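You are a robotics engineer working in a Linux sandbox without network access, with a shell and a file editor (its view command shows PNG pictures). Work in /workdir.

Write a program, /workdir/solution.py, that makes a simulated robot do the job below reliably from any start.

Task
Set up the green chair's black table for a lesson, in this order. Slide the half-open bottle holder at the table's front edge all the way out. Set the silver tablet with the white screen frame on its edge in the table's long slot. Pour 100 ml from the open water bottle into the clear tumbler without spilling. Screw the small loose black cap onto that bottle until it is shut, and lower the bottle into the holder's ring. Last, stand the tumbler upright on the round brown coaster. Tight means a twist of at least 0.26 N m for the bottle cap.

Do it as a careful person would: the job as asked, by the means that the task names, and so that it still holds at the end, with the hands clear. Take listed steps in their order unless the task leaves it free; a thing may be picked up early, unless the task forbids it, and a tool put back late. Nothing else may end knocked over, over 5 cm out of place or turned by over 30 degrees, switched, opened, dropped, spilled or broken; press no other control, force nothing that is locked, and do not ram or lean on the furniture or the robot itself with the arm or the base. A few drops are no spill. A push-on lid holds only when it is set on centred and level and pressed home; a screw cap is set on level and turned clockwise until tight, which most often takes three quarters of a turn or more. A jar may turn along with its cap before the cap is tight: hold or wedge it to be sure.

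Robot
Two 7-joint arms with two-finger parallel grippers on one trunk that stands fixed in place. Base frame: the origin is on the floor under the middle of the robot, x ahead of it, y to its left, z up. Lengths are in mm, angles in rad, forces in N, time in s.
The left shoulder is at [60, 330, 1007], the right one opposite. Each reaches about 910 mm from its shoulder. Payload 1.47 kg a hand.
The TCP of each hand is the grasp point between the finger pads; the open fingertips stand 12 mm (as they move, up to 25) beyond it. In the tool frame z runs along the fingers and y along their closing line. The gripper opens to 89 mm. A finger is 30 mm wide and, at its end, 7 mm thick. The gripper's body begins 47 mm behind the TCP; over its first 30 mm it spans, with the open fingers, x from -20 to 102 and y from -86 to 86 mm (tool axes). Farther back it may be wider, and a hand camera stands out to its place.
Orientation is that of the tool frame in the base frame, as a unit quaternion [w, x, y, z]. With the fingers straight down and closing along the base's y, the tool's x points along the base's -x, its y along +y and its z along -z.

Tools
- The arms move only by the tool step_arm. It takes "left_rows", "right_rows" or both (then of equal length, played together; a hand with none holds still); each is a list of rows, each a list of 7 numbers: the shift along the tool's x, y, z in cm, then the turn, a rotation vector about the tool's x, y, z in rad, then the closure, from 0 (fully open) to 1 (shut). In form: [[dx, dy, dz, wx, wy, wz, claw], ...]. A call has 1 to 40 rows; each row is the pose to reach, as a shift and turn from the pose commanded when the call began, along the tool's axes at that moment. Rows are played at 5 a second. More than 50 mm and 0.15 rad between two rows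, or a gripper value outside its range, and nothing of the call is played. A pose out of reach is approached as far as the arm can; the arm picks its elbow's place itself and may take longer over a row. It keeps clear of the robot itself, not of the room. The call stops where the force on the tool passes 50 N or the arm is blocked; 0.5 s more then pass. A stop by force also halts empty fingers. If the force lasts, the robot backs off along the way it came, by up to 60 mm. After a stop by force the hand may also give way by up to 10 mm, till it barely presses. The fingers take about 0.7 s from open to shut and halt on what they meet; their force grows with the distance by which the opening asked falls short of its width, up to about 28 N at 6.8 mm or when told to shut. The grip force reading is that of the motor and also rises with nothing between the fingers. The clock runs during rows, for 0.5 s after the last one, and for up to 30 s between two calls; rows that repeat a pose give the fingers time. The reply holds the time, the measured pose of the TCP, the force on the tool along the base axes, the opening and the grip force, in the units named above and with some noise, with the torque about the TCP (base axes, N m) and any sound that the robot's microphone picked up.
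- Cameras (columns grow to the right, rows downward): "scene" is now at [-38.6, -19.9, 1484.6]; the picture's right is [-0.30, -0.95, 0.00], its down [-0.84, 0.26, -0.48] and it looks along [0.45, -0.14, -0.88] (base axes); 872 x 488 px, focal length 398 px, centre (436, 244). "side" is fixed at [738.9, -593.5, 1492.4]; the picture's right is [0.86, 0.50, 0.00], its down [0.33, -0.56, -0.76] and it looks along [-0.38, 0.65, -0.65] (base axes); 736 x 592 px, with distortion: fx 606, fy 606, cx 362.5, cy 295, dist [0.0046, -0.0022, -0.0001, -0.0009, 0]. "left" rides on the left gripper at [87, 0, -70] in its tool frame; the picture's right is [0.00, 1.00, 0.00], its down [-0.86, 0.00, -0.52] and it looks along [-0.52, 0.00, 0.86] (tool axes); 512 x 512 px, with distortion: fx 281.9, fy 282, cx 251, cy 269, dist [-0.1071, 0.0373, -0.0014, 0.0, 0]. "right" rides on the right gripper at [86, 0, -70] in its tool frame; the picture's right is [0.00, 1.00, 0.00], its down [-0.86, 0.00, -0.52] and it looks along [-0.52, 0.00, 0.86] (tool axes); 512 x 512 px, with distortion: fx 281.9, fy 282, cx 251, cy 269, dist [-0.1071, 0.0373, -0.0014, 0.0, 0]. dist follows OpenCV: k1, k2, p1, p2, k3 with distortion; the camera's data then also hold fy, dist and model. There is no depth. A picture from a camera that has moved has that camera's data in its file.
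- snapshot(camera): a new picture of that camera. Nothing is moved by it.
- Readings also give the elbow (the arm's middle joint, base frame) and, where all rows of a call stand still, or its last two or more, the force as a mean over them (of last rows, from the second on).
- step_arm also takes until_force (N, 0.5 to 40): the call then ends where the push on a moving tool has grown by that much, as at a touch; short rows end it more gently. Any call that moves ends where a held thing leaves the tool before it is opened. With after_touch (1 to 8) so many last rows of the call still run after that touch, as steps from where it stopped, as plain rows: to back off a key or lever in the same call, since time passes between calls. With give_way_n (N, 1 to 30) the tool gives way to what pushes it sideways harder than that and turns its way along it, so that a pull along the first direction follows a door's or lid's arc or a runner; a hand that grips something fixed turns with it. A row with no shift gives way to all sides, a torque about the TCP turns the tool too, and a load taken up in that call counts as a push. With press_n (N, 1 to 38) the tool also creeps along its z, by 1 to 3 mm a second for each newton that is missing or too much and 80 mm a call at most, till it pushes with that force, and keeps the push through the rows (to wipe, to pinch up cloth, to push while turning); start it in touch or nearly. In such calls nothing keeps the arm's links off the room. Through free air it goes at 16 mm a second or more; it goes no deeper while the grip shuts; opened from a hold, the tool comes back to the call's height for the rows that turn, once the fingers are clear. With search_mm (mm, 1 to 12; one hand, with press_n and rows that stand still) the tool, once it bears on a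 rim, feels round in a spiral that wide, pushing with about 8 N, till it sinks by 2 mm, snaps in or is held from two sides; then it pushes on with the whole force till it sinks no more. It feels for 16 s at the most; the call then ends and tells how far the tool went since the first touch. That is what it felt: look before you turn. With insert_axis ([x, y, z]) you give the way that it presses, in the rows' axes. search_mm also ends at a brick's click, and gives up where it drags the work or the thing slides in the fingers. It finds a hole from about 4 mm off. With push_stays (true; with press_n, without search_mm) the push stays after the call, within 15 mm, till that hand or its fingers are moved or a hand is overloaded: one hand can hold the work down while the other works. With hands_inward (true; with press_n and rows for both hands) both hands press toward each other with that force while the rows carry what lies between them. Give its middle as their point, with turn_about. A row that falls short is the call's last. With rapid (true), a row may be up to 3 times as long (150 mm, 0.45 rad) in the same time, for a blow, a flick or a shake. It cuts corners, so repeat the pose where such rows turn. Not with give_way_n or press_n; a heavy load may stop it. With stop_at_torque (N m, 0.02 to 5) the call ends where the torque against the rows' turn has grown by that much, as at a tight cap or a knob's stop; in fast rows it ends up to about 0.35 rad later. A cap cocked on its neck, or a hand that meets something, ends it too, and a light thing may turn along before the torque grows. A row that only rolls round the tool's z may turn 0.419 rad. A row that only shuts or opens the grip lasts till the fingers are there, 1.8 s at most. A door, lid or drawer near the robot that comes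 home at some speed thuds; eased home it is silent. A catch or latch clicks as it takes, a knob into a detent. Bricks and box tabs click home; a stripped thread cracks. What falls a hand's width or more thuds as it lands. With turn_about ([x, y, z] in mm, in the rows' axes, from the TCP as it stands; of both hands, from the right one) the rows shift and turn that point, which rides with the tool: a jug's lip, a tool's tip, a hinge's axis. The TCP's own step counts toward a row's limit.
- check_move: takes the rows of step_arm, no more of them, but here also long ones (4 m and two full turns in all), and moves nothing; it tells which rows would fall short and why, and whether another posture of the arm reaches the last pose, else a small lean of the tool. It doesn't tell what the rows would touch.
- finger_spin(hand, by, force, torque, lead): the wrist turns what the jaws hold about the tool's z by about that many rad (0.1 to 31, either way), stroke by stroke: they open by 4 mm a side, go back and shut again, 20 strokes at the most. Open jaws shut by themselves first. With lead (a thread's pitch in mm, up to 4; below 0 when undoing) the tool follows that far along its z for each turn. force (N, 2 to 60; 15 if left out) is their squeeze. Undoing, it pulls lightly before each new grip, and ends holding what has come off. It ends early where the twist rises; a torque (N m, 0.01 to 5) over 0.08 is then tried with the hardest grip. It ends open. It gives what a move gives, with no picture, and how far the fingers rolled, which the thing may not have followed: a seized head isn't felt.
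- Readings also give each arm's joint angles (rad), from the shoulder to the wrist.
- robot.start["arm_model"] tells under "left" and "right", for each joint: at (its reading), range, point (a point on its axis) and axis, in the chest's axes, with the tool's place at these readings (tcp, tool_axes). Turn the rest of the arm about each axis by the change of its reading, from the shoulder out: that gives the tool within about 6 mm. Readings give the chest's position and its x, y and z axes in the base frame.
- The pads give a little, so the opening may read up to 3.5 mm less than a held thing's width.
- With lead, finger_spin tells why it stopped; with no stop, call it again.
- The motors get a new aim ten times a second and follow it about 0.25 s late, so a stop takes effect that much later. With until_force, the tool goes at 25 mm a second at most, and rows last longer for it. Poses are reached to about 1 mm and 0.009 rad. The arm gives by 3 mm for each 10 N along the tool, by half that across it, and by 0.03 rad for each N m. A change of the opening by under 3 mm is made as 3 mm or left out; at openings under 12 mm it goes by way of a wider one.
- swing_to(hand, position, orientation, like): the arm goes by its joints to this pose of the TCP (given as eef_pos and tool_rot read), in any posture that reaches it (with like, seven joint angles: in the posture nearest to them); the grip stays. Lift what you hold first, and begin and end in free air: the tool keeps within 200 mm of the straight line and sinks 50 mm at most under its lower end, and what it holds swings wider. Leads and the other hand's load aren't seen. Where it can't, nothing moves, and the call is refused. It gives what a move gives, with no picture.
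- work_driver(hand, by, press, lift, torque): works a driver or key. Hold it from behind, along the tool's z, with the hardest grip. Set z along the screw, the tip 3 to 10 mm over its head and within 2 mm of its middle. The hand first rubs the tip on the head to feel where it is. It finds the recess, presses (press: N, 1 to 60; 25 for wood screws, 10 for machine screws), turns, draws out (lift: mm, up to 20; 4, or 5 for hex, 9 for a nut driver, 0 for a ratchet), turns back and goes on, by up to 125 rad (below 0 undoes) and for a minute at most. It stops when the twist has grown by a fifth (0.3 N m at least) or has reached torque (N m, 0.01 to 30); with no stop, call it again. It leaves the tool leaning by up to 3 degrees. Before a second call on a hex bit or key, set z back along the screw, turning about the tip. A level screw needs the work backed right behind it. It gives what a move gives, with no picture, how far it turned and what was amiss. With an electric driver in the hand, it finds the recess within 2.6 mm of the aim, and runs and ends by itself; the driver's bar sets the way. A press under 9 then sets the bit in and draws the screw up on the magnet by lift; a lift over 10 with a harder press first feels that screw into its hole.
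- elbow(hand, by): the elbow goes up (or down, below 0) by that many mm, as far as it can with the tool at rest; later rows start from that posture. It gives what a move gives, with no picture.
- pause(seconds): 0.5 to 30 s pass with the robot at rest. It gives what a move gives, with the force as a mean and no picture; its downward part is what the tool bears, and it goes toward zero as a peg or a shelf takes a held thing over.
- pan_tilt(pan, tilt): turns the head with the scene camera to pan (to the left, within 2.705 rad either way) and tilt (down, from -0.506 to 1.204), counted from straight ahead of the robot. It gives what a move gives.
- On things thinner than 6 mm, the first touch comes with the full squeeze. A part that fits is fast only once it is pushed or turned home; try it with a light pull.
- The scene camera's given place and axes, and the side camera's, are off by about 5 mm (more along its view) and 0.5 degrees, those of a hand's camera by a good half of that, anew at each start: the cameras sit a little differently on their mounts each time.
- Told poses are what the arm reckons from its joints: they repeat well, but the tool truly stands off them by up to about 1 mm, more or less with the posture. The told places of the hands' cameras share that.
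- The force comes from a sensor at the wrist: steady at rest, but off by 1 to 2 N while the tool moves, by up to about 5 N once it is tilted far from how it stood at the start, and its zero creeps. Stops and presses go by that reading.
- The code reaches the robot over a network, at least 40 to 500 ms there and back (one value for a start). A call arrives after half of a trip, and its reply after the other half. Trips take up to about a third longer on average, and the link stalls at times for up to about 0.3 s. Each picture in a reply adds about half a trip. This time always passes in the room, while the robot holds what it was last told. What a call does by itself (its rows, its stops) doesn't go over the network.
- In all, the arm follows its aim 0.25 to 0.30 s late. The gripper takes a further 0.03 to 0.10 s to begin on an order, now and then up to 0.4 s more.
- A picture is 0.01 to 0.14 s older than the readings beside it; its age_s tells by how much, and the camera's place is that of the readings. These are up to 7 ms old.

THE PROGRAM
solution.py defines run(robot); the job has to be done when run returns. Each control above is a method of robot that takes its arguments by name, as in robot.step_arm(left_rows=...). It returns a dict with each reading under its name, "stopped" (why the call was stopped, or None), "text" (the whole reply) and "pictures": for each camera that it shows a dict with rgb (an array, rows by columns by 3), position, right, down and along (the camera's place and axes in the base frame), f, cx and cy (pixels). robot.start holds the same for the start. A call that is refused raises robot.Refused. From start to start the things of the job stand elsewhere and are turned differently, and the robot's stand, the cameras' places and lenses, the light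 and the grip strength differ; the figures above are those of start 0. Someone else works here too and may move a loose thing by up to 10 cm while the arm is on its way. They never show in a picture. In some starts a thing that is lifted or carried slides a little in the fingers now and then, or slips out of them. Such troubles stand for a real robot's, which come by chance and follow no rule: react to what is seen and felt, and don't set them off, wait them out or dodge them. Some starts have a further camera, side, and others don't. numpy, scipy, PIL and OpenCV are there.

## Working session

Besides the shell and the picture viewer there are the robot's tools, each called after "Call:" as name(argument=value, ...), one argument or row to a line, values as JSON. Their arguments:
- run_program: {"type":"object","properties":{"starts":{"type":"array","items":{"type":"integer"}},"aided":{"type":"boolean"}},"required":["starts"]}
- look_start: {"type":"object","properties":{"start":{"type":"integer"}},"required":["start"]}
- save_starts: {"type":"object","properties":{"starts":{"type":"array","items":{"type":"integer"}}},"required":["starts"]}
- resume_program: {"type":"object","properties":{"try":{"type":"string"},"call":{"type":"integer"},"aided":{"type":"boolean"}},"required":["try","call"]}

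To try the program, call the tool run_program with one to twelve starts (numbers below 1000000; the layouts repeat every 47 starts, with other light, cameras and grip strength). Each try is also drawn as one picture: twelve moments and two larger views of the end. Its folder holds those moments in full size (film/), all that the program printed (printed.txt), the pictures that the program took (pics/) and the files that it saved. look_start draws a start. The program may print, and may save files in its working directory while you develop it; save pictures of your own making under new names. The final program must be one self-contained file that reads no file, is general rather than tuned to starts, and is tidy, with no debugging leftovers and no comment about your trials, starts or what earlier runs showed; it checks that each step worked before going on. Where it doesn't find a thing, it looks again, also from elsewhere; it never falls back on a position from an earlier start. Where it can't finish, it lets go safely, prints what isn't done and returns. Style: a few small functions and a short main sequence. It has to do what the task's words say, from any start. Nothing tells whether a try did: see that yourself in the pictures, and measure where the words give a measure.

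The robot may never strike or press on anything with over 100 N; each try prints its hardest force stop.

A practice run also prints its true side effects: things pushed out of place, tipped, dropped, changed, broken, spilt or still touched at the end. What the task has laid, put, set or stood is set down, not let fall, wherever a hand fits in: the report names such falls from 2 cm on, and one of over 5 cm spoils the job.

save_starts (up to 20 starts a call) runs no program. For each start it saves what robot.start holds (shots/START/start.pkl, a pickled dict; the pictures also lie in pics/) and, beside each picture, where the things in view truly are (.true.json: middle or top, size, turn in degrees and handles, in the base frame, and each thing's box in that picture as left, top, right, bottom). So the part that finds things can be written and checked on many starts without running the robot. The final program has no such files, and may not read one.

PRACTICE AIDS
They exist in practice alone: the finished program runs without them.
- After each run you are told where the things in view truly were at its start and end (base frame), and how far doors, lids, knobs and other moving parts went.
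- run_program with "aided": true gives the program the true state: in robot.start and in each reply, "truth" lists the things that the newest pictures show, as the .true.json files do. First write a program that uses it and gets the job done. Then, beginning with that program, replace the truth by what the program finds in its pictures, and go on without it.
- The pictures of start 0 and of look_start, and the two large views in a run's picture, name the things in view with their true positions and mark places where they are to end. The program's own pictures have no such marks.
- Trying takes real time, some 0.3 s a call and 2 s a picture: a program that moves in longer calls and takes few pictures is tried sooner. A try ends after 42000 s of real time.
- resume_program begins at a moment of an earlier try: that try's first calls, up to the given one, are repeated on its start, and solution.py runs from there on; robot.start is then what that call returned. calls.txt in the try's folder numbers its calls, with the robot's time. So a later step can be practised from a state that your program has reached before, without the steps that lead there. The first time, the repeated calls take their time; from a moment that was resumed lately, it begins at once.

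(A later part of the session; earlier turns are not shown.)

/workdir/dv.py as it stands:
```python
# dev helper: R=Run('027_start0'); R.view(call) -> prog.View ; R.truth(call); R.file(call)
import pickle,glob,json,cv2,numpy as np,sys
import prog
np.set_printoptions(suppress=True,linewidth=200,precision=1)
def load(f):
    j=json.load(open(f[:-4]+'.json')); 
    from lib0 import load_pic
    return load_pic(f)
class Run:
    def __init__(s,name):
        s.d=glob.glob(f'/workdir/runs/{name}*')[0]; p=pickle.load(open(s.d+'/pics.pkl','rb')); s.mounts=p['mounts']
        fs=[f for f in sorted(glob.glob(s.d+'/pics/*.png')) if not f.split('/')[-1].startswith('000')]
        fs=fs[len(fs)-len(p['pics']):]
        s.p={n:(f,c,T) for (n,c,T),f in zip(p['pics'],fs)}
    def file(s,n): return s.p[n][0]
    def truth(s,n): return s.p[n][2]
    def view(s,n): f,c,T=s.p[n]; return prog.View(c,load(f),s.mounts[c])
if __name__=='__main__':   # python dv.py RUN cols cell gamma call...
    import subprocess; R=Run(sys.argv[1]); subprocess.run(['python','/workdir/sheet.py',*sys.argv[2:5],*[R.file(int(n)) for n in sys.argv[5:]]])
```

```bash
cd /workdir && cat src/e_steps.py
```

```text
# ---------------------------------------------------------------- the things and the holder

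def survey(scene):
    """Finds the table, measures the cameras' mounts on its edges and the tablet's, and finds the loose things."""
    views, head_turns = scene.look('scene', 'left', 'right'), [(0, .95), (.6, .95), (-.6, .95), (0, .6)]
    while not scene.recognise('table', views, np.array([420, 0]), 450, .45):
        require(head_turns, 'the table is not to be seen')
        pan, tilt = head_turns.pop(0)
        scene.robot.pan_tilt(pan=pan, tilt=tilt)
        views = scene.look('scene')
    scene.left.park()
    for stand, azimuth in (((50, -110), 160), ((130, -10), 80), ((190, -120), 0)):
        scene.overlook(scene.right, stand, (140, -60), azimuth)
        views += scene.look('right')
    scene.find('tablet', views)
    tour = scene.tour()
    views += tour + scene.look('scene')
    places, scene.mounts = refine(views, {name: scene.places[name] for name in ('table', 'tablet')}, scene.mounts)
    scene.places = {name: place[:3] for name, place in places.items()}
    for view in views:
        view.correct(scene.mounts[view.camera])
    for name in ('bottle', 'tumbler', 'cap'):
        scene.find(name, tour)
    scene.find('coaster', [view for view in views if view.camera != 'left'])


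def ring_position(scene):
    """How far out the holder's ring is, as x in the table's frame, seen from the right hand."""
    views = scene.look('right')
    scene.track_table(views)
    require(scene.recognise('ring', views, scene.on_table(RING_OUT + 25, RING_Y), 45, .2), 'the ring is not to be seen')
    return scene.in_table(scene.places['ring'])[0]


def slide_holder_out(scene):
    """Hooks the shut fingers into the ring and draws the holder to its stop."""
    arm, axes = scene.right, scene.hand_axes(90, 90)
    scene.left.park()
    arm.travel([(scene.on_table(x, RING_Y, -2), axes) for x in (RING_OUT + 20, RING_OUT - 30)])
    arm.grip(0)
    arm.move(scene.on_table(RING_OUT + 20, RING_Y, 190))
    arm.move(scene.on_table(ring_position(scene) - 17, RING_Y, 40))
    require(not arm.feel(-42 * UP, 6, 25), 'the fingers missed the ring')
    arm.move(scene.on_table(RING_OUT - 20, RING_Y, -2), speed=30)
    stopped = arm.feel(scene.on_table(RING_OUT - 36, RING_Y, -2) - arm.position, 4.5, 10)
    arm.move(arm.position + 8 * scene.heading(0), speed=30)
    arm.move(spot(arm.position, TOP + 190))
    require(ring_position(scene) < RING_OUT + (5 if stopped else 2), 'the holder is not all the way out')
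    arm.park()


# ---------------------------------------------------------------- the tablet

def steady_table(scene):
    """Presses the left hand's fingers on a free spot, as the chair swivels under the least sideways push."""
    arm, options = scene.left, []
    for x, y, azimuth in itertools.product((30, 90), (270, 310, 220), (-140, 80, -90, 170)):
        poses = [(scene.on_table(x, y, TIPS + height), scene.hand_axes(azimuth, 90)) for height in (120, 60, 0)]
        options.append((scene.clearance(cloud(poses, hand_points(0))), poses))
    poses, = scene.choose(arm, options)
    arm.travel(poses)
    arm.grip(0)
    arm.move(poses[-1][0] + 15 * UP)
    require(arm.feel(-25 * UP, 3), 'the left hand did not meet the table')
    arm.follow([arm.pose] * 4, press_n=8, push_stays=True)


def tablet_end(scene, side):
    """The middle of the lying tablet's left (1) or right (-1) end, in the table's frame."""
    tablet = scene.places['tablet']
    return scene.in_table(spot(tablet, 0) + side * TABLET_LENGTH / 2 * heading(tablet[2] + 90))


def push_tablet(scene, distance):
    """Pushes the tablet to the right by its end: with spread fingers, or, where that is barred, a short way off centre."""
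    arm, options, (x, y, _) = scene.right, [], tablet_end(scene, 1)
    skew = np.sin(np.radians(scene.places['tablet'][2] - scene.places['table'][2]))
    stances = (70, 0), (30, 0), (20, -20), (20, 20), (20, -35), (20, 35), (10, -48)
    for (opening, aside), lean in itertools.product(stances, (0, 14, 26, 36)):
        behind = 19.5 - lean / 4 + skew * aside + abs(skew) * opening / 2
        poses = [(scene.on_table(x + aside, y + behind, TIPS + height), scene.hand_axes(-90, 90 + lean))
                 for height in (170, 80, 20, 0)]
        options.append((scene.clearance(cloud(poses, hand_points(opening))), poses, opening, aside))
    poses, opening, aside = scene.choose(arm, options, 10)
    arm.travel(poses)
    arm.grip(opening)
    scene.approach(arm, 'tablet', poses[:-1], ['right', 'scene'])
    require(arm.feel(-35 * UP, 3) and arm.position[2] < TOP + TIPS + 8, 'the fingers did not reach the table')
    distance, way = min(distance, 25) if aside else distance, scene.heading(-90)
    arm.move(arm.position + 2.5 * UP, speed=30)
    arm.move(arm.position + (distance + 4) * way, speed=25)
    arm.way_out = 20 * UP - 6 * way
    arm.withdraw()
    scene.places['tablet'] = scene.places['tablet'] + distance * way


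def overhang_tablet(scene):
    """Slides the tablet's end out over the table's right edge: only a little if it would drag the coaster along."""
    for pushes in range(6):
        scene.overlook(scene.right, (90, -110), (140, -100), 0)
        views = scene.look('right', 'scene')
        scene.track_table(views)
        if not scene.confirm('tablet', views):
            scene.find('tablet', views)
        scene.recognise('coaster', views, scene.places['coaster'], 60, .35)
        x, y, _ = scene.in_table(scene.places['coaster']) - scene.in_table(scene.places['tablet'])
        on_coaster = abs(x) < TABLET_WIDTH / 2 + 54 and abs(y) < TABLET_LENGTH / 2 + 50
        distance = tablet_end(scene, -1)[1] - RIGHT_EDGE + (31 if on_coaster else 66)
        if distance < 4 + 2 * pushes * (not on_coaster):
            scene.left.withdraw()
            return
        if scene.left.position[2] > TOP + 50:
            steady_table(scene)
        push_tablet(scene, distance)
    raise Failure('the tablet does not slide')


def check_tablet_stands(scene, y):
    """Finds the upper edge of the tablet, which may lean either way in the slot."""
    views, fits = scene.look('left', 'scene'), []
    for lean in np.radians(np.arange(-36, 37, 4)):
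        edge = TABLET_WIDTH * np.sin(lean), y, TABLET_WIDTH * np.cos(lean) - SLOT_DEPTH
        shapes = [outline(5, TABLET_LENGTH / 2, 1, TOP + edge[2])]
        fits.append((search(views, shapes, scene.on_table(*edge), 8, 1.5, [scene.places['table'][2]])[1], edge))
    require(max(fits)[0] > .5, 'the tablet is not seen standing')
    scene.tablet_edge = max(fits)[1]


def stand_tablet(scene):
    """Pinches the tablet's free end and stands it in the slot on the long edge that has no buttons."""
    overhang_tablet(scene)
    arm, options, middle = scene.right, [], -45
    scene.locate('tablet')
    tablet = scene.places['tablet']
    along = heading(tablet[2] + 90)
    inset = TABLET_LENGTH / 2 - min(21, RIGHT_EDGE - tablet_end(scene, -1)[1] - TIPS - 6)
    for slant in (8, 4, 0):
        poses = [(spot(tablet, TOP + 5) - (inset + back) * along, hand_axes(tablet[2] + 90 + slant, 0, 90))
                 for back in (70, 45, 0)]
        poses.append((scene.on_table(0, middle - inset, TABLET_WIDTH / 2 + 25), scene.hand_axes(90, slant)))
        options.append((100, poses))
    poses, = scene.choose(arm, options)
    arm.travel(poses)
    arm.grip(44)
    scene.approach(arm, 'tablet', poses[:-1], ['left', 'scene'])
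    arm.take('tablet', scene.places.pop('tablet'), (4, 12))
    above, upright = poses[-1]
    arm.move(arm.position + 25 * UP, speed=40)
    arm.check_hold()
    arm.move(spot(arm.position, above[2]), upright, speed=110)
    arm.check_hold()
    scene.track_table(scene.look('left', 'scene'))
    arm.move(above, speed=70)
    arm.lower_into(scene.on_table(0, middle - inset, TABLET_WIDTH / 2 - SLOT_DEPTH), upright, SLOT_DEPTH,
                   [x * scene.heading(0) for x in (0, 3, -3, 6, -6)], 6)
    arm.release(16)
    arm.grip(89)
    arm.way_out = 70 * scene.heading(-90)
    arm.withdraw()
    check_tablet_stands(scene, middle)


# ---------------------------------------------------------------- the water

def tilted(tumbler, upright, direction, angle):
    """The pose that tips the bottle towards the direction, with its lip over the tumbler once water may run."""
    sine, cosine, neck = np.sin(np.radians(angle)), np.cos(np.radians(angle)), BOTTLE_HEIGHT - GRIP_HEIGHT
    back = max(104, neck * sine + MOUTH_RADIUS * cosine + 14)
    lip = TOP + TUMBLER_HEIGHT + np.interp(angle, [60, 70, 80, 90], [36, 22, 14, 12])
    z = max(TOP + 94, lip - neck * cosine + MOUTH_RADIUS * sine)
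    return spot(tumbler, z) - back * heading(direction), turn(angle * heading(direction + 90)) @ upright


def take_tumbler(scene, target):
    """Takes the tumbler just under its rim and carries it over the target."""
    arm, options, height = scene.right, [], TUMBLER_HEIGHT - 14
    scene.left.park()
    for swivel, pitch, azimuth in itertools.product((0, -30, 30), (45, 65, 85, 25), (60, 45, 80, 30, 100, 15, 0, -20)):
        axes = scene.hand_axes(azimuth, pitch)
        poses = [(spot(scene.places['tumbler'], TOP + height) - back * axes[:, 2], axes) for back in (130, 65, 0)]
        end = spot(target, TOP + height + 24), scene.hand_axes(azimuth + swivel, pitch)
        ending = [(end[0] - back * end[1][:, 2] - 24 * UP, end[1]) for back in (0, 110)]
        gap = scene.clearance(cloud(poses + ending, hand_points(89)), ['tumbler', 'coaster'])
        options.append((gap, poses + between(poses[-1], end, (.3, .6)) + ending, end))
    poses, end = scene.choose(arm, options)
    arm.travel(poses)
    arm.grip(89)
    scene.approach(arm, 'tumbler', poses[:3], ['right'])
    arm.take('tumbler', scene.places['tumbler'], (72, 83))
    arm.move(arm.position + 24 * UP, speed=30)
    arm.check_hold()
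    scene.carry(arm, *end)


def set_tumbler_down(scene):
    arm = scene.right
    require(arm.feel(-36 * UP, 3, 10), 'the tumbler met no ground')
    arm.check_hold()
    arm.release()
    scene.places['tumbler'], arm.way_out = spot(arm.position, 0), -110 * arm.axes[:, 2]
    arm.withdraw()


def make_room(scene):
    """Moves the tumbler to a roomy spot if it stands near the tablet or a hand has found no room."""
    def room(place):
        knuckles = scene.places['bottle'] - 45 * scene.heading(90)
        return min(scene.in_table(place)[0] - 225, 815 - apart(place, scene.right.pivots[1]), apart(place, knuckles) - 128,
                   apart(place, scene.places['cap']) - 85, apart(place, scene.places['coaster']) - 95)

    if scene.cramped or scene.in_table(scene.places['tumbler'])[0] < 225:
        scene.cramped = False
        scene.locate('tumbler')
        take_tumbler(scene, max((scene.on_table(x, y) for x in range(260, 321, 15) for y in range(30, 281, 10)), key=room))
        set_tumbler_down(scene)
        scene.locate('bottle', 'tumbler')


def take_bottle(scene):
    """Grips the bottle from the side, along the roomiest way."""
    arm, options = scene.right, []
    scene.locate('bottle')
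    make_room(scene)
    for azimuth in (90, 80, 100, 70, 110, 75, 65, 60, 120, 130):
        axes = scene.hand_axes(azimuth, 8)
        poses = [(spot(scene.places['bottle'], TOP + GRIP_HEIGHT) - back * axes[:, 2], axes) for back in (95, 45, 0)]
        options.append((scene.clearance(cloud([*poses, (poses[0][0] + 60 * UP, axes)], hand_points(79)), ['bottle']), poses))
    poses, = scene.choose(arm, options)
    arm.travel(poses)
    arm.grip(79)
    scene.approach(arm, 'bottle', poses, ['left'])
    arm.take('bottle', scene.places['bottle'], (56, 72))


def plan_pour(scene):
    """The right hand's upright axes and the direction to tip in, with the points that hand and bottle sweep."""
    arm, tumbler, options = scene.right, scene.places['tumbler'], []
    hand, bottle = hand_points(arm.width), arm.bulk
    for azimuth, aside in [*itertools.product((80, 65, 95, 50), (0, -45, -65)), (80, -90), (95, -90), (110, -90)]:
        direction = scene.places['table'][2] + azimuth + aside
        poses = [tilted(tumbler, scene.hand_axes(azimuth, 8), direction, angle) for angle in (0, 25, 50, 75, 100)]
        gap = min(scene.clearance(cloud(poses, hand), ['bottle']), scene.clearance(cloud(poses, bottle), ['bottle', 'tumbler']) + 14)
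        options.append((gap, poses, direction))
    poses, direction = scene.choose(arm, options)
    return poses[0][1], direction, cloud(poses, np.vstack([hand, bottle]))


def watch_tumbler(scene, swept):
    """Brings the left camera close to the tumbler, looking down at its near wall past the bottle."""
    arm, tumbler, options = scene.left, scene.places['tumbler'], []
    hand, swept = hand_points(89), KDTree(swept)
    for azimuth in (-80, -65, -95, -50, -110, -35, -125, -20, -140, 0):
        poses = [(spot(tumbler, TOP + 78) - 120 * scene.heading(azimuth), scene.hand_axes(azimuth, 8))]
        options.append((min(swept.query(cloud(poses, hand))[0].min() - 20, scene.clearance(cloud(poses, hand), ['bottle'])), poses))
    poses, = scene.choose(arm, options)
    arm.travel(poses)
    arm.move(*poses[0])
    seen, score = search(scene.look('left'), SHAPES['tumbler'], tumbler, 20, 1)
    require(score > .2 and apart(seen, tumbler) < 12, 'the tumbler is no longer where it was')


def meter_out(scene, upright, direction):
    """Tips the bottle until water shows, then pours ever smaller doses, reading the level when it has settled."""
    arm, tumbler = scene.right, scene.places['tumbler']

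    def tip(angles):
        stopped = arm.follow([tilted(tumbler, upright, direction, angle) for angle in angles])
        arm.check_hold()
        require(not stopped, 'the bottle met something')
        return near_wall(scene.look('left')[0], tumbler)

    angle, step, poured, least, most = scene.tilt, 0., 0., 0., 0.
    wall = tip(np.linspace(0, angle, 14))
    if scene.dry_wall is None:
        scene.dry_wall = wall
    else:
        most = 2 * PORTION
    while True:
        before, seen = poured, water_in(wall - scene.dry_wall, least, most)
        if seen or not poured and seen is not None:
            poured, least, most = seen, seen - 10, seen
        else:
            poured += YIELD * step * (1 if before else .5)
        if poured > PORTION - 2.5 or angle > 112:
            break
        if poured:
            step = np.clip((.8 * (PORTION - poured) - .3 * (poured - before)) / YIELD, .1, 2)
            angles = [angle - 2.5] + [angle + step] * 16 + [angle + step - 2.5] + [angle + step - 5] * 13
            most = max(most, poured) + 1.6 * YIELD * step + (15 if before else 35)
        else:
            step = np.interp(angle, [50, 75], [4, 2])
            angles = [angle + step] * 3
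        scene.tilt, angle = max(scene.tilt, angle - 6), angle + step
        wall = tip(angles)
    tip(np.r_[np.arange(angle - 8, 0, -5), 0])
    require(poured > PORTION - 2.5, 'the bottle ran dry')


def set_bottle_down(scene):
    """Stands the bottle where the left hand has room both for it and for the cap."""
    arm, options = scene.right, []
    points = np.vstack([hand_points(89), arm.bulk])
    for x, y, azimuth in itertools.product((150, 120, 180, 210, 100), (70, 30, 110, -10, -50, 150), (85, 100, 70, 115)):
        position, axes = scene.on_table(x, y, GRIP_HEIGHT), scene.hand_axes(azimuth, 8)
        gap = scene.clearance(cloud([(position - back * axes[:, 2], axes) for back in (0, 85, 170)], points), ['bottle'])
        if apart(position, scene.left.pivots[1]) < 620:
            options.append((min(gap, apart(position, scene.places['cap']) - 125), [(position, axes)]))
    ((position, axes),), = scene.choose(arm, options)
    scene.carry(arm, position + 22 * UP, axes)
    require(arm.feel(-34 * UP, 2.5, 10), 'the bottle did not meet the table')
    arm.origin, arm.way_out = arm.pose, -170 * axes[:, 2]
    scene.places['bottle'] = spot(arm.position, 0)


def pour(scene):
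    """Pours the portion and sets the bottle down on a free spot, where the right hand keeps it."""
    arm = scene.right
    scene.locate('tumbler')
    take_bottle(scene)
    arm.move(arm.position + 30 * UP, speed=30)
    arm.check_hold()
    scene.locate('tumbler')
    scene.left.park()
    upright, direction, swept = plan_pour(scene)
    scene.carry(arm, *tilted(scene.places['tumbler'], upright, direction, 0))
    watch_tumbler(scene, swept)
    meter_out(scene, upright, direction)
    scene.left.withdraw()
    set_bottle_down(scene)


# ---------------------------------------------------------------- the cap, the ring and the coaster

def take_cap(scene):
    """Grips the cap; where there is room, from two sides in turn, which centres it between the fingers."""
    arm, options = scene.left, []
    scene.locate('cap')
    for sweep, azimuth in itertools.product((90, 0), sorted(range(-165, 31, 15), key=lambda azimuth: abs(azimuth + 60))):
        poses = [(spot(scene.places['cap'], TOP + height), scene.hand_axes(azimuth, 90)) for height in (130, 70, CAP_GRIP)]
        turned = between(poses[-1], (poses[-1][0], scene.hand_axes(azimuth + sweep, 90)))
        options.append((scene.clearance(cloud(poses + turned, hand_points(50)), ['cap']), poses + turned[-1:], sweep))
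    poses, sweep = scene.choose(arm, options, 10)
    arm.travel(poses)
    arm.grip(50)
    scene.approach(arm, 'cap', poses[:-1], ['left'])
    if sweep:
        arm.grip(0)
        arm.grip(50)
        arm.move(arm.position, poses[-1][1], speed=180)
    arm.take('cap', scene.places.pop('cap'), (28, 35))


def find_neck(scene):
    """Measures the neck from two opposite sides with the left camera, so that the camera's own errors cancel."""
    arm, views = scene.left, []
    scene.locate('bottle')
    for azimuth in (-120, 60):
        pose = spot(scene.places['bottle'], TOP + 240), scene.hand_axes(azimuth, 90)
        arm.travel([pose])
        arm.move(*pose)
        views += scene.look('left')
    require(scene.confirm('bottle', views), 'the neck is not to be seen')


def screw_cap_on(scene):
    """Sets the cap on the neck and turns it tight while the right hand holds the bottle on the table."""
    arm = scene.left
    if not scene.right.holds():
        take_bottle(scene)
        set_bottle_down(scene)
    find_neck(scene)
    take_cap(scene)
    on_neck = spot(scene.places['bottle'], TOP + BOTTLE_HEIGHT + CAP_GRIP)
    arm.move(spot(arm.position, on_neck[2] + 20))
    arm.move(on_neck + 20 * UP, scene.hand_axes(0, 90))
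    arm.check_hold()
    arm.move(on_neck + 5 * UP, speed=30)
    arm.feel(-20 * UP, 3, 8)
    arm.follow([arm.pose] * 3, press_n=6, search_mm=3)
    arm.check_hold()
    arm.load, arm.way_out = None, np.zeros(3)
    for _ in range(3):
        stopped = arm.call('finger_spin', hand='left', by=14, force=20, torque=TWIST, lead=3)['stopped']
        arm.claw = 1 - arm.width / 89
        if stopped:
            break
    require('torque asked' in (stopped or ''), 'the cap does not get tight')
    arm.move(spot(arm.position, TOP + SHUT_HEIGHT + TIPS + 10), speed=60)
    arm.grip(0)
    require(arm.feel(-14 * UP, 3, 8) and arm.position[2] < TOP + SHUT_HEIGHT + TIPS + 2, 'the cap sits too high')
    arm.move(arm.position + 10 * UP, speed=40)
    scene.places['shut bottle'] = scene.places.pop('bottle')


def stow_bottle(scene):
    """Carries the shut bottle by its cap and lowers it into the holder's ring."""
    arm, axes, height = scene.left, scene.hand_axes(0, 90), SHUT_HEIGHT + 4
    if scene.right.load is None:
        scene.locate('shut bottle')
        arm.travel([(spot(scene.places['shut bottle'], TOP + height), axes)])
        scene.approach(arm, 'shut bottle', [(spot(scene.places['shut bottle'], TOP + 240), axes)] * 2, ['left'])
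    arm.grip(56)
    arm.move(spot(scene.places['shut bottle'], TOP + height), speed=40)
    arm.take('shut bottle', scene.places['shut bottle'], (28, 38))
    scene.right.release()
    scene.right.withdraw()
    arm.move(arm.position + 22 * UP, speed=40)
    arm.check_hold()
    scene.carry(arm, scene.on_table(RING_OUT, RING_Y, height + 22), axes)
    scene.track_table(scene.look('left', 'scene'))
    arm.lower_into(scene.on_table(RING_OUT, RING_Y, height - RING_DEPTH), axes, RING_DEPTH,
                   [np.zeros(3)] + [4 * scene.heading(azimuth) for azimuth in (0, 180, 90, -90)], 2.5)
    arm.release(62)
    scene.places['shut bottle'] = spot(arm.position, 0)
    arm.withdraw()


def serve_tumbler(scene):
    """Stands the tumbler on the coaster."""
    arm = scene.right
    arm.park()
    scene.locate('tumbler', 'coaster')
    take_tumbler(scene, scene.places['coaster'])
    require(scene.confirm('coaster', scene.look('right', 'scene')), 'the coaster is no longer where it was')
    arm.move(spot(scene.places['coaster'], arm.position[2]), speed=30)
    set_tumbler_down(scene)
    rim = [circle(38.7, TOP + TUMBLER_HEIGHT + 5)]
    require(search(scene.look('right', 'scene'), rim, scene.places['coaster'], 12, 1)[1] > .2, 'the tumbler is not on the coaster')
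    arm.park()


STEPS = [('find the things', survey), ('slide the holder out', slide_holder_out),
         ('stand the tablet in the slot', stand_tablet), ('pour the water', pour),
         ('screw the cap on', screw_cap_on), ('lower the bottle into the ring', stow_bottle),
         ('stand the tumbler on the coaster', serve_tumbler)]


def attempt(scene, title, step):
    """Tries a step a few times, clearing the hands after each miss."""
    for _ in range(4):
        try:
            step(scene)
            return True
        except (Failure, scene.robot.Refused) as trouble:
            print(f'Could not {title}: {trouble}.')
            scene.let_go()
    return False


def run(robot):
    scene = Scene(robot)
    for index, (title, step) in enumerate(STEPS):
        if not attempt(scene, title, step):
            print('Not done:', '; '.join(title for title, _ in STEPS[index:]))
            return
    print('The table is set up.')
```

```bash
cd /workdir; cat build.py; cat dev_tail.py; cat exp/tipout.py; cat wp.py; cat last.sh; ls runs | tail -20
```

```text
# build.py final | dev [key=value ...]   (state=runs/X/stateN.pkl resumes; last=N; once=1; after=file)
import sys,glob,pickle,os
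src=''.join(open(f).read() for f in sorted(glob.glob('/workdir/src/*.py')))
open('/workdir/prog.py','w').write(src)
if sys.argv[1]=='dev':
    cfg={k:(int(v) if v.isdigit() else os.path.abspath(v)) for k,v in (a.split('=') for a in sys.argv[2:])}
    if 'state' in cfg and 'n' not in cfg: cfg['n']=pickle.load(open(cfg['state'],'rb'))['n']; print('resume at call',cfg['n'])
    src+=open('/workdir/dev_tail.py').read().replace('__CFG__',repr(cfg))
open('/workdir/solution.py','w').write(src); compile(src,'s','exec')


# ================= DEV ONLY =================
import pickle, json, traceback, time, sys
np.set_printoptions(suppress=True, linewidth=200, precision=1)
CFG = __CFG__
def log(*a):
    with open('log.txt', 'a') as f: print(*a, file=f)
NM = {'shut bottle': 'water bottle', 'bottle': 'water bottle', 'cap': 'bottle cap', 'tumbler': 'tumbler', 'coaster': 'coaster', 'tablet': 'tablet', 'table': 'green chair tablet slot', 'ring': 'green chair bottle holder ring'}
class Spy:
    def __init__(s, robot):
        s.r = robot; s.Refused = robot.Refused; s.start = dict(robot.start); s.n = CFG.get('n', 0); s.T = {}; s.pics = []; s.calls = []
        if 'arm_model' not in s.start:
            s.start.update(robot.pause(seconds=.5)); s.n += 1
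            s.start['arm_model'] = pickle.load(open(CFG['state'], 'rb'))['model']
    def __getattr__(s, name):
        def f(**kw):
            t0 = time.time()
            try: r = getattr(s.r, name)(**kw)
            except s.Refused as e: log(f'#{s.n} REFUSED {name}', str(e)[:200]); s.n += 1; raise
            s.n += 1; s.calls.append(dict(n=s.n, name=name, kw=kw, t0=t0, t1=time.time(), cpu=time.process_time(), **{k: v for k, v in r.items() if k not in ('pictures', 'truth', 'arm_model')}))
            for t in r.get('truth', []): s.T[t['name']] = t
            if name == 'snapshot':
                s.pics.append((s.n, kw['camera'], dict(s.T))); return r
            h = kw.get('hand') or ('left' if 'left_rows' in kw else 'right'); who = sys._getframe(2).f_code.co_name; fr = sys._getframe(2)
            while fr.f_code.co_name in ('follow', 'call'): fr = fr.f_back
            if fr.f_code.co_name in ('tip',) and not r['stopped']: return r
            o = {k: v for k, v in kw.items() if k in ('until_force', 'press_n', 'search_mm', 'by')}
            extra = [l for l in r['text'].split('\n') if not l.startswith(('left_', 'right_', 'chest', 'head', 'time', 'stopped', 'truth'))] if 'search_mm' in kw or name == 'finger_spin' else ''
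            log(f"#{s.n} {r['time']:.0f}s {fr.f_back.f_code.co_name}/{fr.f_code.co_name} {h[0]}", r[h + '_eef_pos'], 'F', r[h + '_ft_force'], 'w', r[h + '_width'], 'q' + str(np.array(r[h + '_joint angles'])).replace('  ', ' ').replace('. ', ' '), o or '', extra, (r['stopped'] or '').split('the force on the tool changed by as much')[0][:170])
            return r
        return f
_rec = Scene.recognise
_search = search
def search(*a, **k):
    r = _search(*a, **k); search.scores.append(r[1])
    who = sys._getframe(1).f_code.co_name
    if who in ('watch_tumbler', 'serve_tumbler') or who == 'check_tablet_stands' and r[1] > .45: log('  search', who, r[0], round(r[1], 2))
    return r
def recognise(s, name, views, centre, span, least):
    search.scores = []; ok = _rec(s, name, views, centre, span, least); t = s.robot.T.get(NM[name]); e = ''
    if t and ok: e = s.places[name][:2] - np.array(t.get('centre', t.get('top')))[:2]
    log(f'  see {name} {"".join(v.camera[0] for v in views)} span {span} score {search.scores[0]:.2f}/{least:.2f} {"ok" if ok else "NO"}', s.places.get(name), 'err', e, *(() if ok and len(e) and abs(e).max() < 5 else ('true', t and t.get('centre', t.get('top'))))); return ok
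search.scores = []
Scene.recognise = recognise
_water = water_in
def water_in(gain, *a):
    v = _water(gain, *a); st = np.median(gain[8:] - gain[:-8], 1); L = sys._getframe(1).f_locals
    log(f"  water {v and round(v, 1)} at {L.get('angle', 0):.1f} steps {st[:68].max():.0f} {st[60:].min():.0f} bounds {a[0]:.0f} {a[1]:.0f} free {_water(gain, 0, 300)}"); return v
_choose = Scene.choose
def choose(s, arm, options, *a):
    t = time.time(); r = _choose(s, arm, options, *a); i = [k for k, o in enumerate(options) if o[1] is r[0]][0]
    log(f'  choose {sys._getframe(1).f_code.co_name} option {i}/{len(options)} gap {options[i][0]:.0f} ({time.time() - t:.1f}s)'); return r
Scene.choose = choose
def print(*a, file=None, _p=print):
    if file: _p(*a, file=file)
    else: _p(*a); log('PRINT', *a)
def run(robot):
    spy = Spy(robot); scene = Scene(spy); first = 0
    if 'state' in CFG:
        st = pickle.load(open(CFG['state'], 'rb')); first = st['index']; scene.__dict__.update(st['scene'])
        for h in ('left', 'right'): getattr(scene, h).__dict__.update(st[h]); getattr(scene, h).note(spy.start)
    try:
        for index, (title, step) in enumerate(STEPS):
            if index < first or index > CFG.get('last', 9): continue
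            log(f'== step {index} {title} at call {spy.n}')
            pickle.dump(dict(index=index, n=spy.n, model=spy.start['arm_model'], scene={k: v for k, v in scene.__dict__.items() if k not in ('robot', 'left', 'right')},
                             **{h: {k: v for k, v in getattr(scene, h).__dict__.items() if k != 'robot'} for h in ('left', 'right')}), open(f'state{index}.pkl', 'wb'))
            if CFG.get('once'):
                step(scene)
            elif not attempt(scene, title, step): print('Not done', title); break
        if 'after' in CFG: exec(open(CFG['after']).read(), dict(globals(), scene=scene, spy=spy))
    except Exception:
        log(traceback.format_exc()); print('EXC', traceback.format_exc().split('\n')[-2])
    pickle.dump(dict(pics=spy.pics, mounts=scene.mounts, calls=spy.calls), open('pics.pkl', 'wb'))
# after the whole job: take the tumbler again and empty it (report gives the ml)
arm=scene.right; t=scene.places['tumbler']; axes=scene.hand_axes(60,20)
poses=[(spot(t,TOP+70)-b*axes[:,2],axes) for b in (120,0)]
arm.travel(poses); arm.grip(89); arm.move(*poses[0]); arm.move(*poses[1],speed=50); arm.grip(0); arm.move(arm.position+120*UP)
arm.move(arm.position,arm.axes@yaw(75)); arm.move(arm.position,arm.axes@yaw(75)); arm.call('pause',seconds=6)
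# wp.py RUN.. : wall gain images + profiles of the last pour readings
from dv import *
from prog import *
import re
def pour_views(name):
    R=Run(name); L=open(R.d+'/log.txt').read().split('\n')
    i=[k for k,l in enumerate(L) if 'search watch_tumbler' in l][-1]; n0=int(re.match(r'#(\d+)',L[i-1])[1])
    t=[l for l in L[:i] if 'see tumbler' in l and ' ok ' in l][-1]; t=np.array([float(x) for x in t.split('ok [')[1].split(']')[0].split()])
    ns=[n0+3]
    while ns[-1]+2 in R.p: ns.append(ns[-1]+2)
    return R,t,ns
if __name__=='__main__':
  rows=[]
  for name in sys.argv[1:]:
    R,t,ns=pour_views(name); dry=near_wall(R.view(ns[0]),t); row=[]
    for n in ns[-4:]:
        v=R.view(n); g=near_wall(v,t)-dry; im=cv2.resize(np.clip(g*4+100,0,255).astype(np.uint8)[::-1],(112,280)); im=cv2.cvtColor(im,8)
        st=np.median(g[8:]-g[:-8],1); pr=np.zeros((280,80,3),np.uint8)
        cv2.polylines(pr,[np.c_[40+st*1.8,279-np.arange(4,276)].astype(np.int32)],0,(0,255,255)); cv2.line(pr,(40,0),(40,280),(90,90,90))
        w=water_in(g,0,300); cv2.putText(pr,str(w and round(w)),(2,12),0,.45,(255,255,255))
        c=v.project(spot(t,TOP+40)).astype(int); cr=cv2.resize(v.picture['rgb'][c[1]-70:c[1]+70,c[0]-55:c[0]+55,::-1],(220,280),interpolation=2); cr=(255*(cr/255)**.75).astype(np.uint8)
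        row+=[cr,im,pr]
    rows.append(np.hstack(row))
  cv2.imwrite('v/a.png',np.vstack(rows))
d=$(ls -d /workdir/runs/* | tail -1); echo $d; cut -c1-${1:-230} $d/log.txt
021_start71
022_start0
023_start0
024_start0
025_start0
026_start0
027_start0
027_start20
028_start0
028_start20
028_start24
029_start0
030_start0
030_start20
030_start8
031_start8
032_start55
032_start60
032_start63
032_start71
```

```bash
cd /workdir && for s in 55 60 63 71; do echo == $s; grep -E "water|watch_tumbler" runs/032_start$s/log.txt | cut -c1-150 | tail -14; done; python wp.py 032_start55 032_start60 032_start63 032_start71
```

```text
== 55
  water 0.0 at 57.7 steps 0 -0 bounds -10 0 free 0.0
  water 0.0 at 61.1 steps 0 -0 bounds -10 0 free 0.0
  water 0.0 at 64.2 steps 1 -0 bounds -10 0 free 0.0
  water 0.0 at 67.0 steps 0 -0 bounds -10 0 free 0.0
  water 0.0 at 69.7 steps 0 -1 bounds -10 0 free 0.0
  water 0.0 at 72.1 steps 0 -0 bounds -10 0 free 0.0
  water 0.0 at 74.3 steps 0 -0 bounds -10 0 free 0.0
  water 0.0 at 76.4 steps 0 -0 bounds -10 0 free 0.0
  water 0.0 at 78.4 steps 0 -0 bounds -10 0 free 0.0
  water 0.0 at 80.4 steps 2 -1 bounds -10 0 free 0.0
  water None at 82.4 steps 5 -3 bounds -10 0 free None
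  water 58.9 at 84.4 steps 21 -12 bounds -10 81 free 58.89942352960675
  water 81.7 at 86.1 steps 20 -13 bounds 49 104 free 81.71370751105664
  water 106.6 at 86.8 steps 21 -14 bounds 72 109 free 106.55367184123972
== 60
  water 0.0 at 57.7 steps 1 -0 bounds -10 0 free 0.0
  water 0.0 at 61.1 steps 0 -0 bounds -10 0 free 0.0
  water 0.0 at 64.2 steps 0 -0 bounds -10 0 free 0.0
  water 0.0 at 67.0 steps 0 -0 bounds -10 0 free 0.0
  water 0.0 at 69.7 steps 0 -1 bounds -10 0 free 0.0
  water 0.0 at 72.1 steps 0 -1 bounds -10 0 free 0.0
  water 0.0 at 74.3 steps 1 -0 bounds -10 0 free 0.0
  water 0.0 at 76.4 steps 0 -1 bounds -10 0 free 0.0
  water 0.0 at 78.4 steps 1 -1 bounds -10 0 free 0.0
  water None at 80.4 steps 6 -2 bounds -10 0 free 19.328694452479443
  water 38.1 at 82.4 steps 17 -3 bounds -10 81 free 38.103175655835564
  water 63.2 at 84.4 steps 18 -10 bounds 28 88 free 63.19644353862478
  water 91.5 at 86.4 steps 18 -11 bounds 53 113 free 91.5199168191386
  water 101.7 at 86.5 steps 17 -12 bounds 82 108 free 101.72916935433518
== 63
  water 0.0 at 57.7 steps 0 -0 bounds -10 0 free 0.0
  water 0.0 at 61.1 steps 0 -0 bounds -10 0 free 0.0
  water 0.0 at 64.2 steps 0 -0 bounds -10 0 free 0.0
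  water 0.0 at 67.0 steps 0 -0 bounds -10 0 free 0.0
  water 0.0 at 69.7 steps 0 -0 bounds -10 0 free 0.0
  water 0.0 at 72.1 steps 0 -0 bounds -10 0 free 0.0
  water 0.0 at 74.3 steps 0 -0 bounds -10 0 free 0.0
  water 0.0 at 76.4 steps 0 -0 bounds -10 0 free 0.0
  water 0.0 at 78.4 steps 2 -1 bounds -10 0 free 0.0
  water 0.0 at 80.4 steps 3 -2 bounds -10 0 free 0.0
  water None at 82.4 steps 14 -4 bounds -10 0 free 23.6290354783615
  water 68.8 at 84.4 steps 15 -7 bounds -10 81 free 68.77659489692853
  water 82.3 at 85.1 steps 17 -7 bounds 59 96 free 82.33937235809506
  water 97.8 at 86.0 steps 17 -10 bounds 72 113 free 97.83529934731209
== 71
  water 0.0 at 57.7 steps 1 -0 bounds -10 0 free 0.0
  water 0.0 at 61.1 steps 1 -1 bounds -10 0 free 0.0
  water 0.0 at 64.2 steps 1 -1 bounds -10 0 free 0.0
  water 0.0 at 67.0 steps 1 -0 bounds -10 0 free 0.0
  water 0.0 at 69.7 steps 1 -0 bounds -10 0 free 0.0
  water 0.0 at 72.1 steps 1 -0 bounds -10 0 free 0.0
  water 0.0 at 74.3 steps 0 -0 bounds -10 0 free 0.0
  water 0.0 at 76.4 steps 1 -1 bounds -10 0 free 0.0
  water 0.0 at 78.4 steps 1 -0 bounds -10 0 free 0.0
  water 0.0 at 80.4 steps 3 -1 bounds -10 0 free 0.0
  water None at 82.4 steps 12 -4 bounds -10 0 free 63.19983824547146
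  water 61.7 at 84.4 steps 17 -8 bounds -10 81 free 61.69406469883001
  water 83.0 at 85.8 steps 16 -9 bounds 52 101 free 83.03079274213846
  water 107.2 at 86.4 steps 22 -7 bounds 73 110 free 107.24467729943338
```

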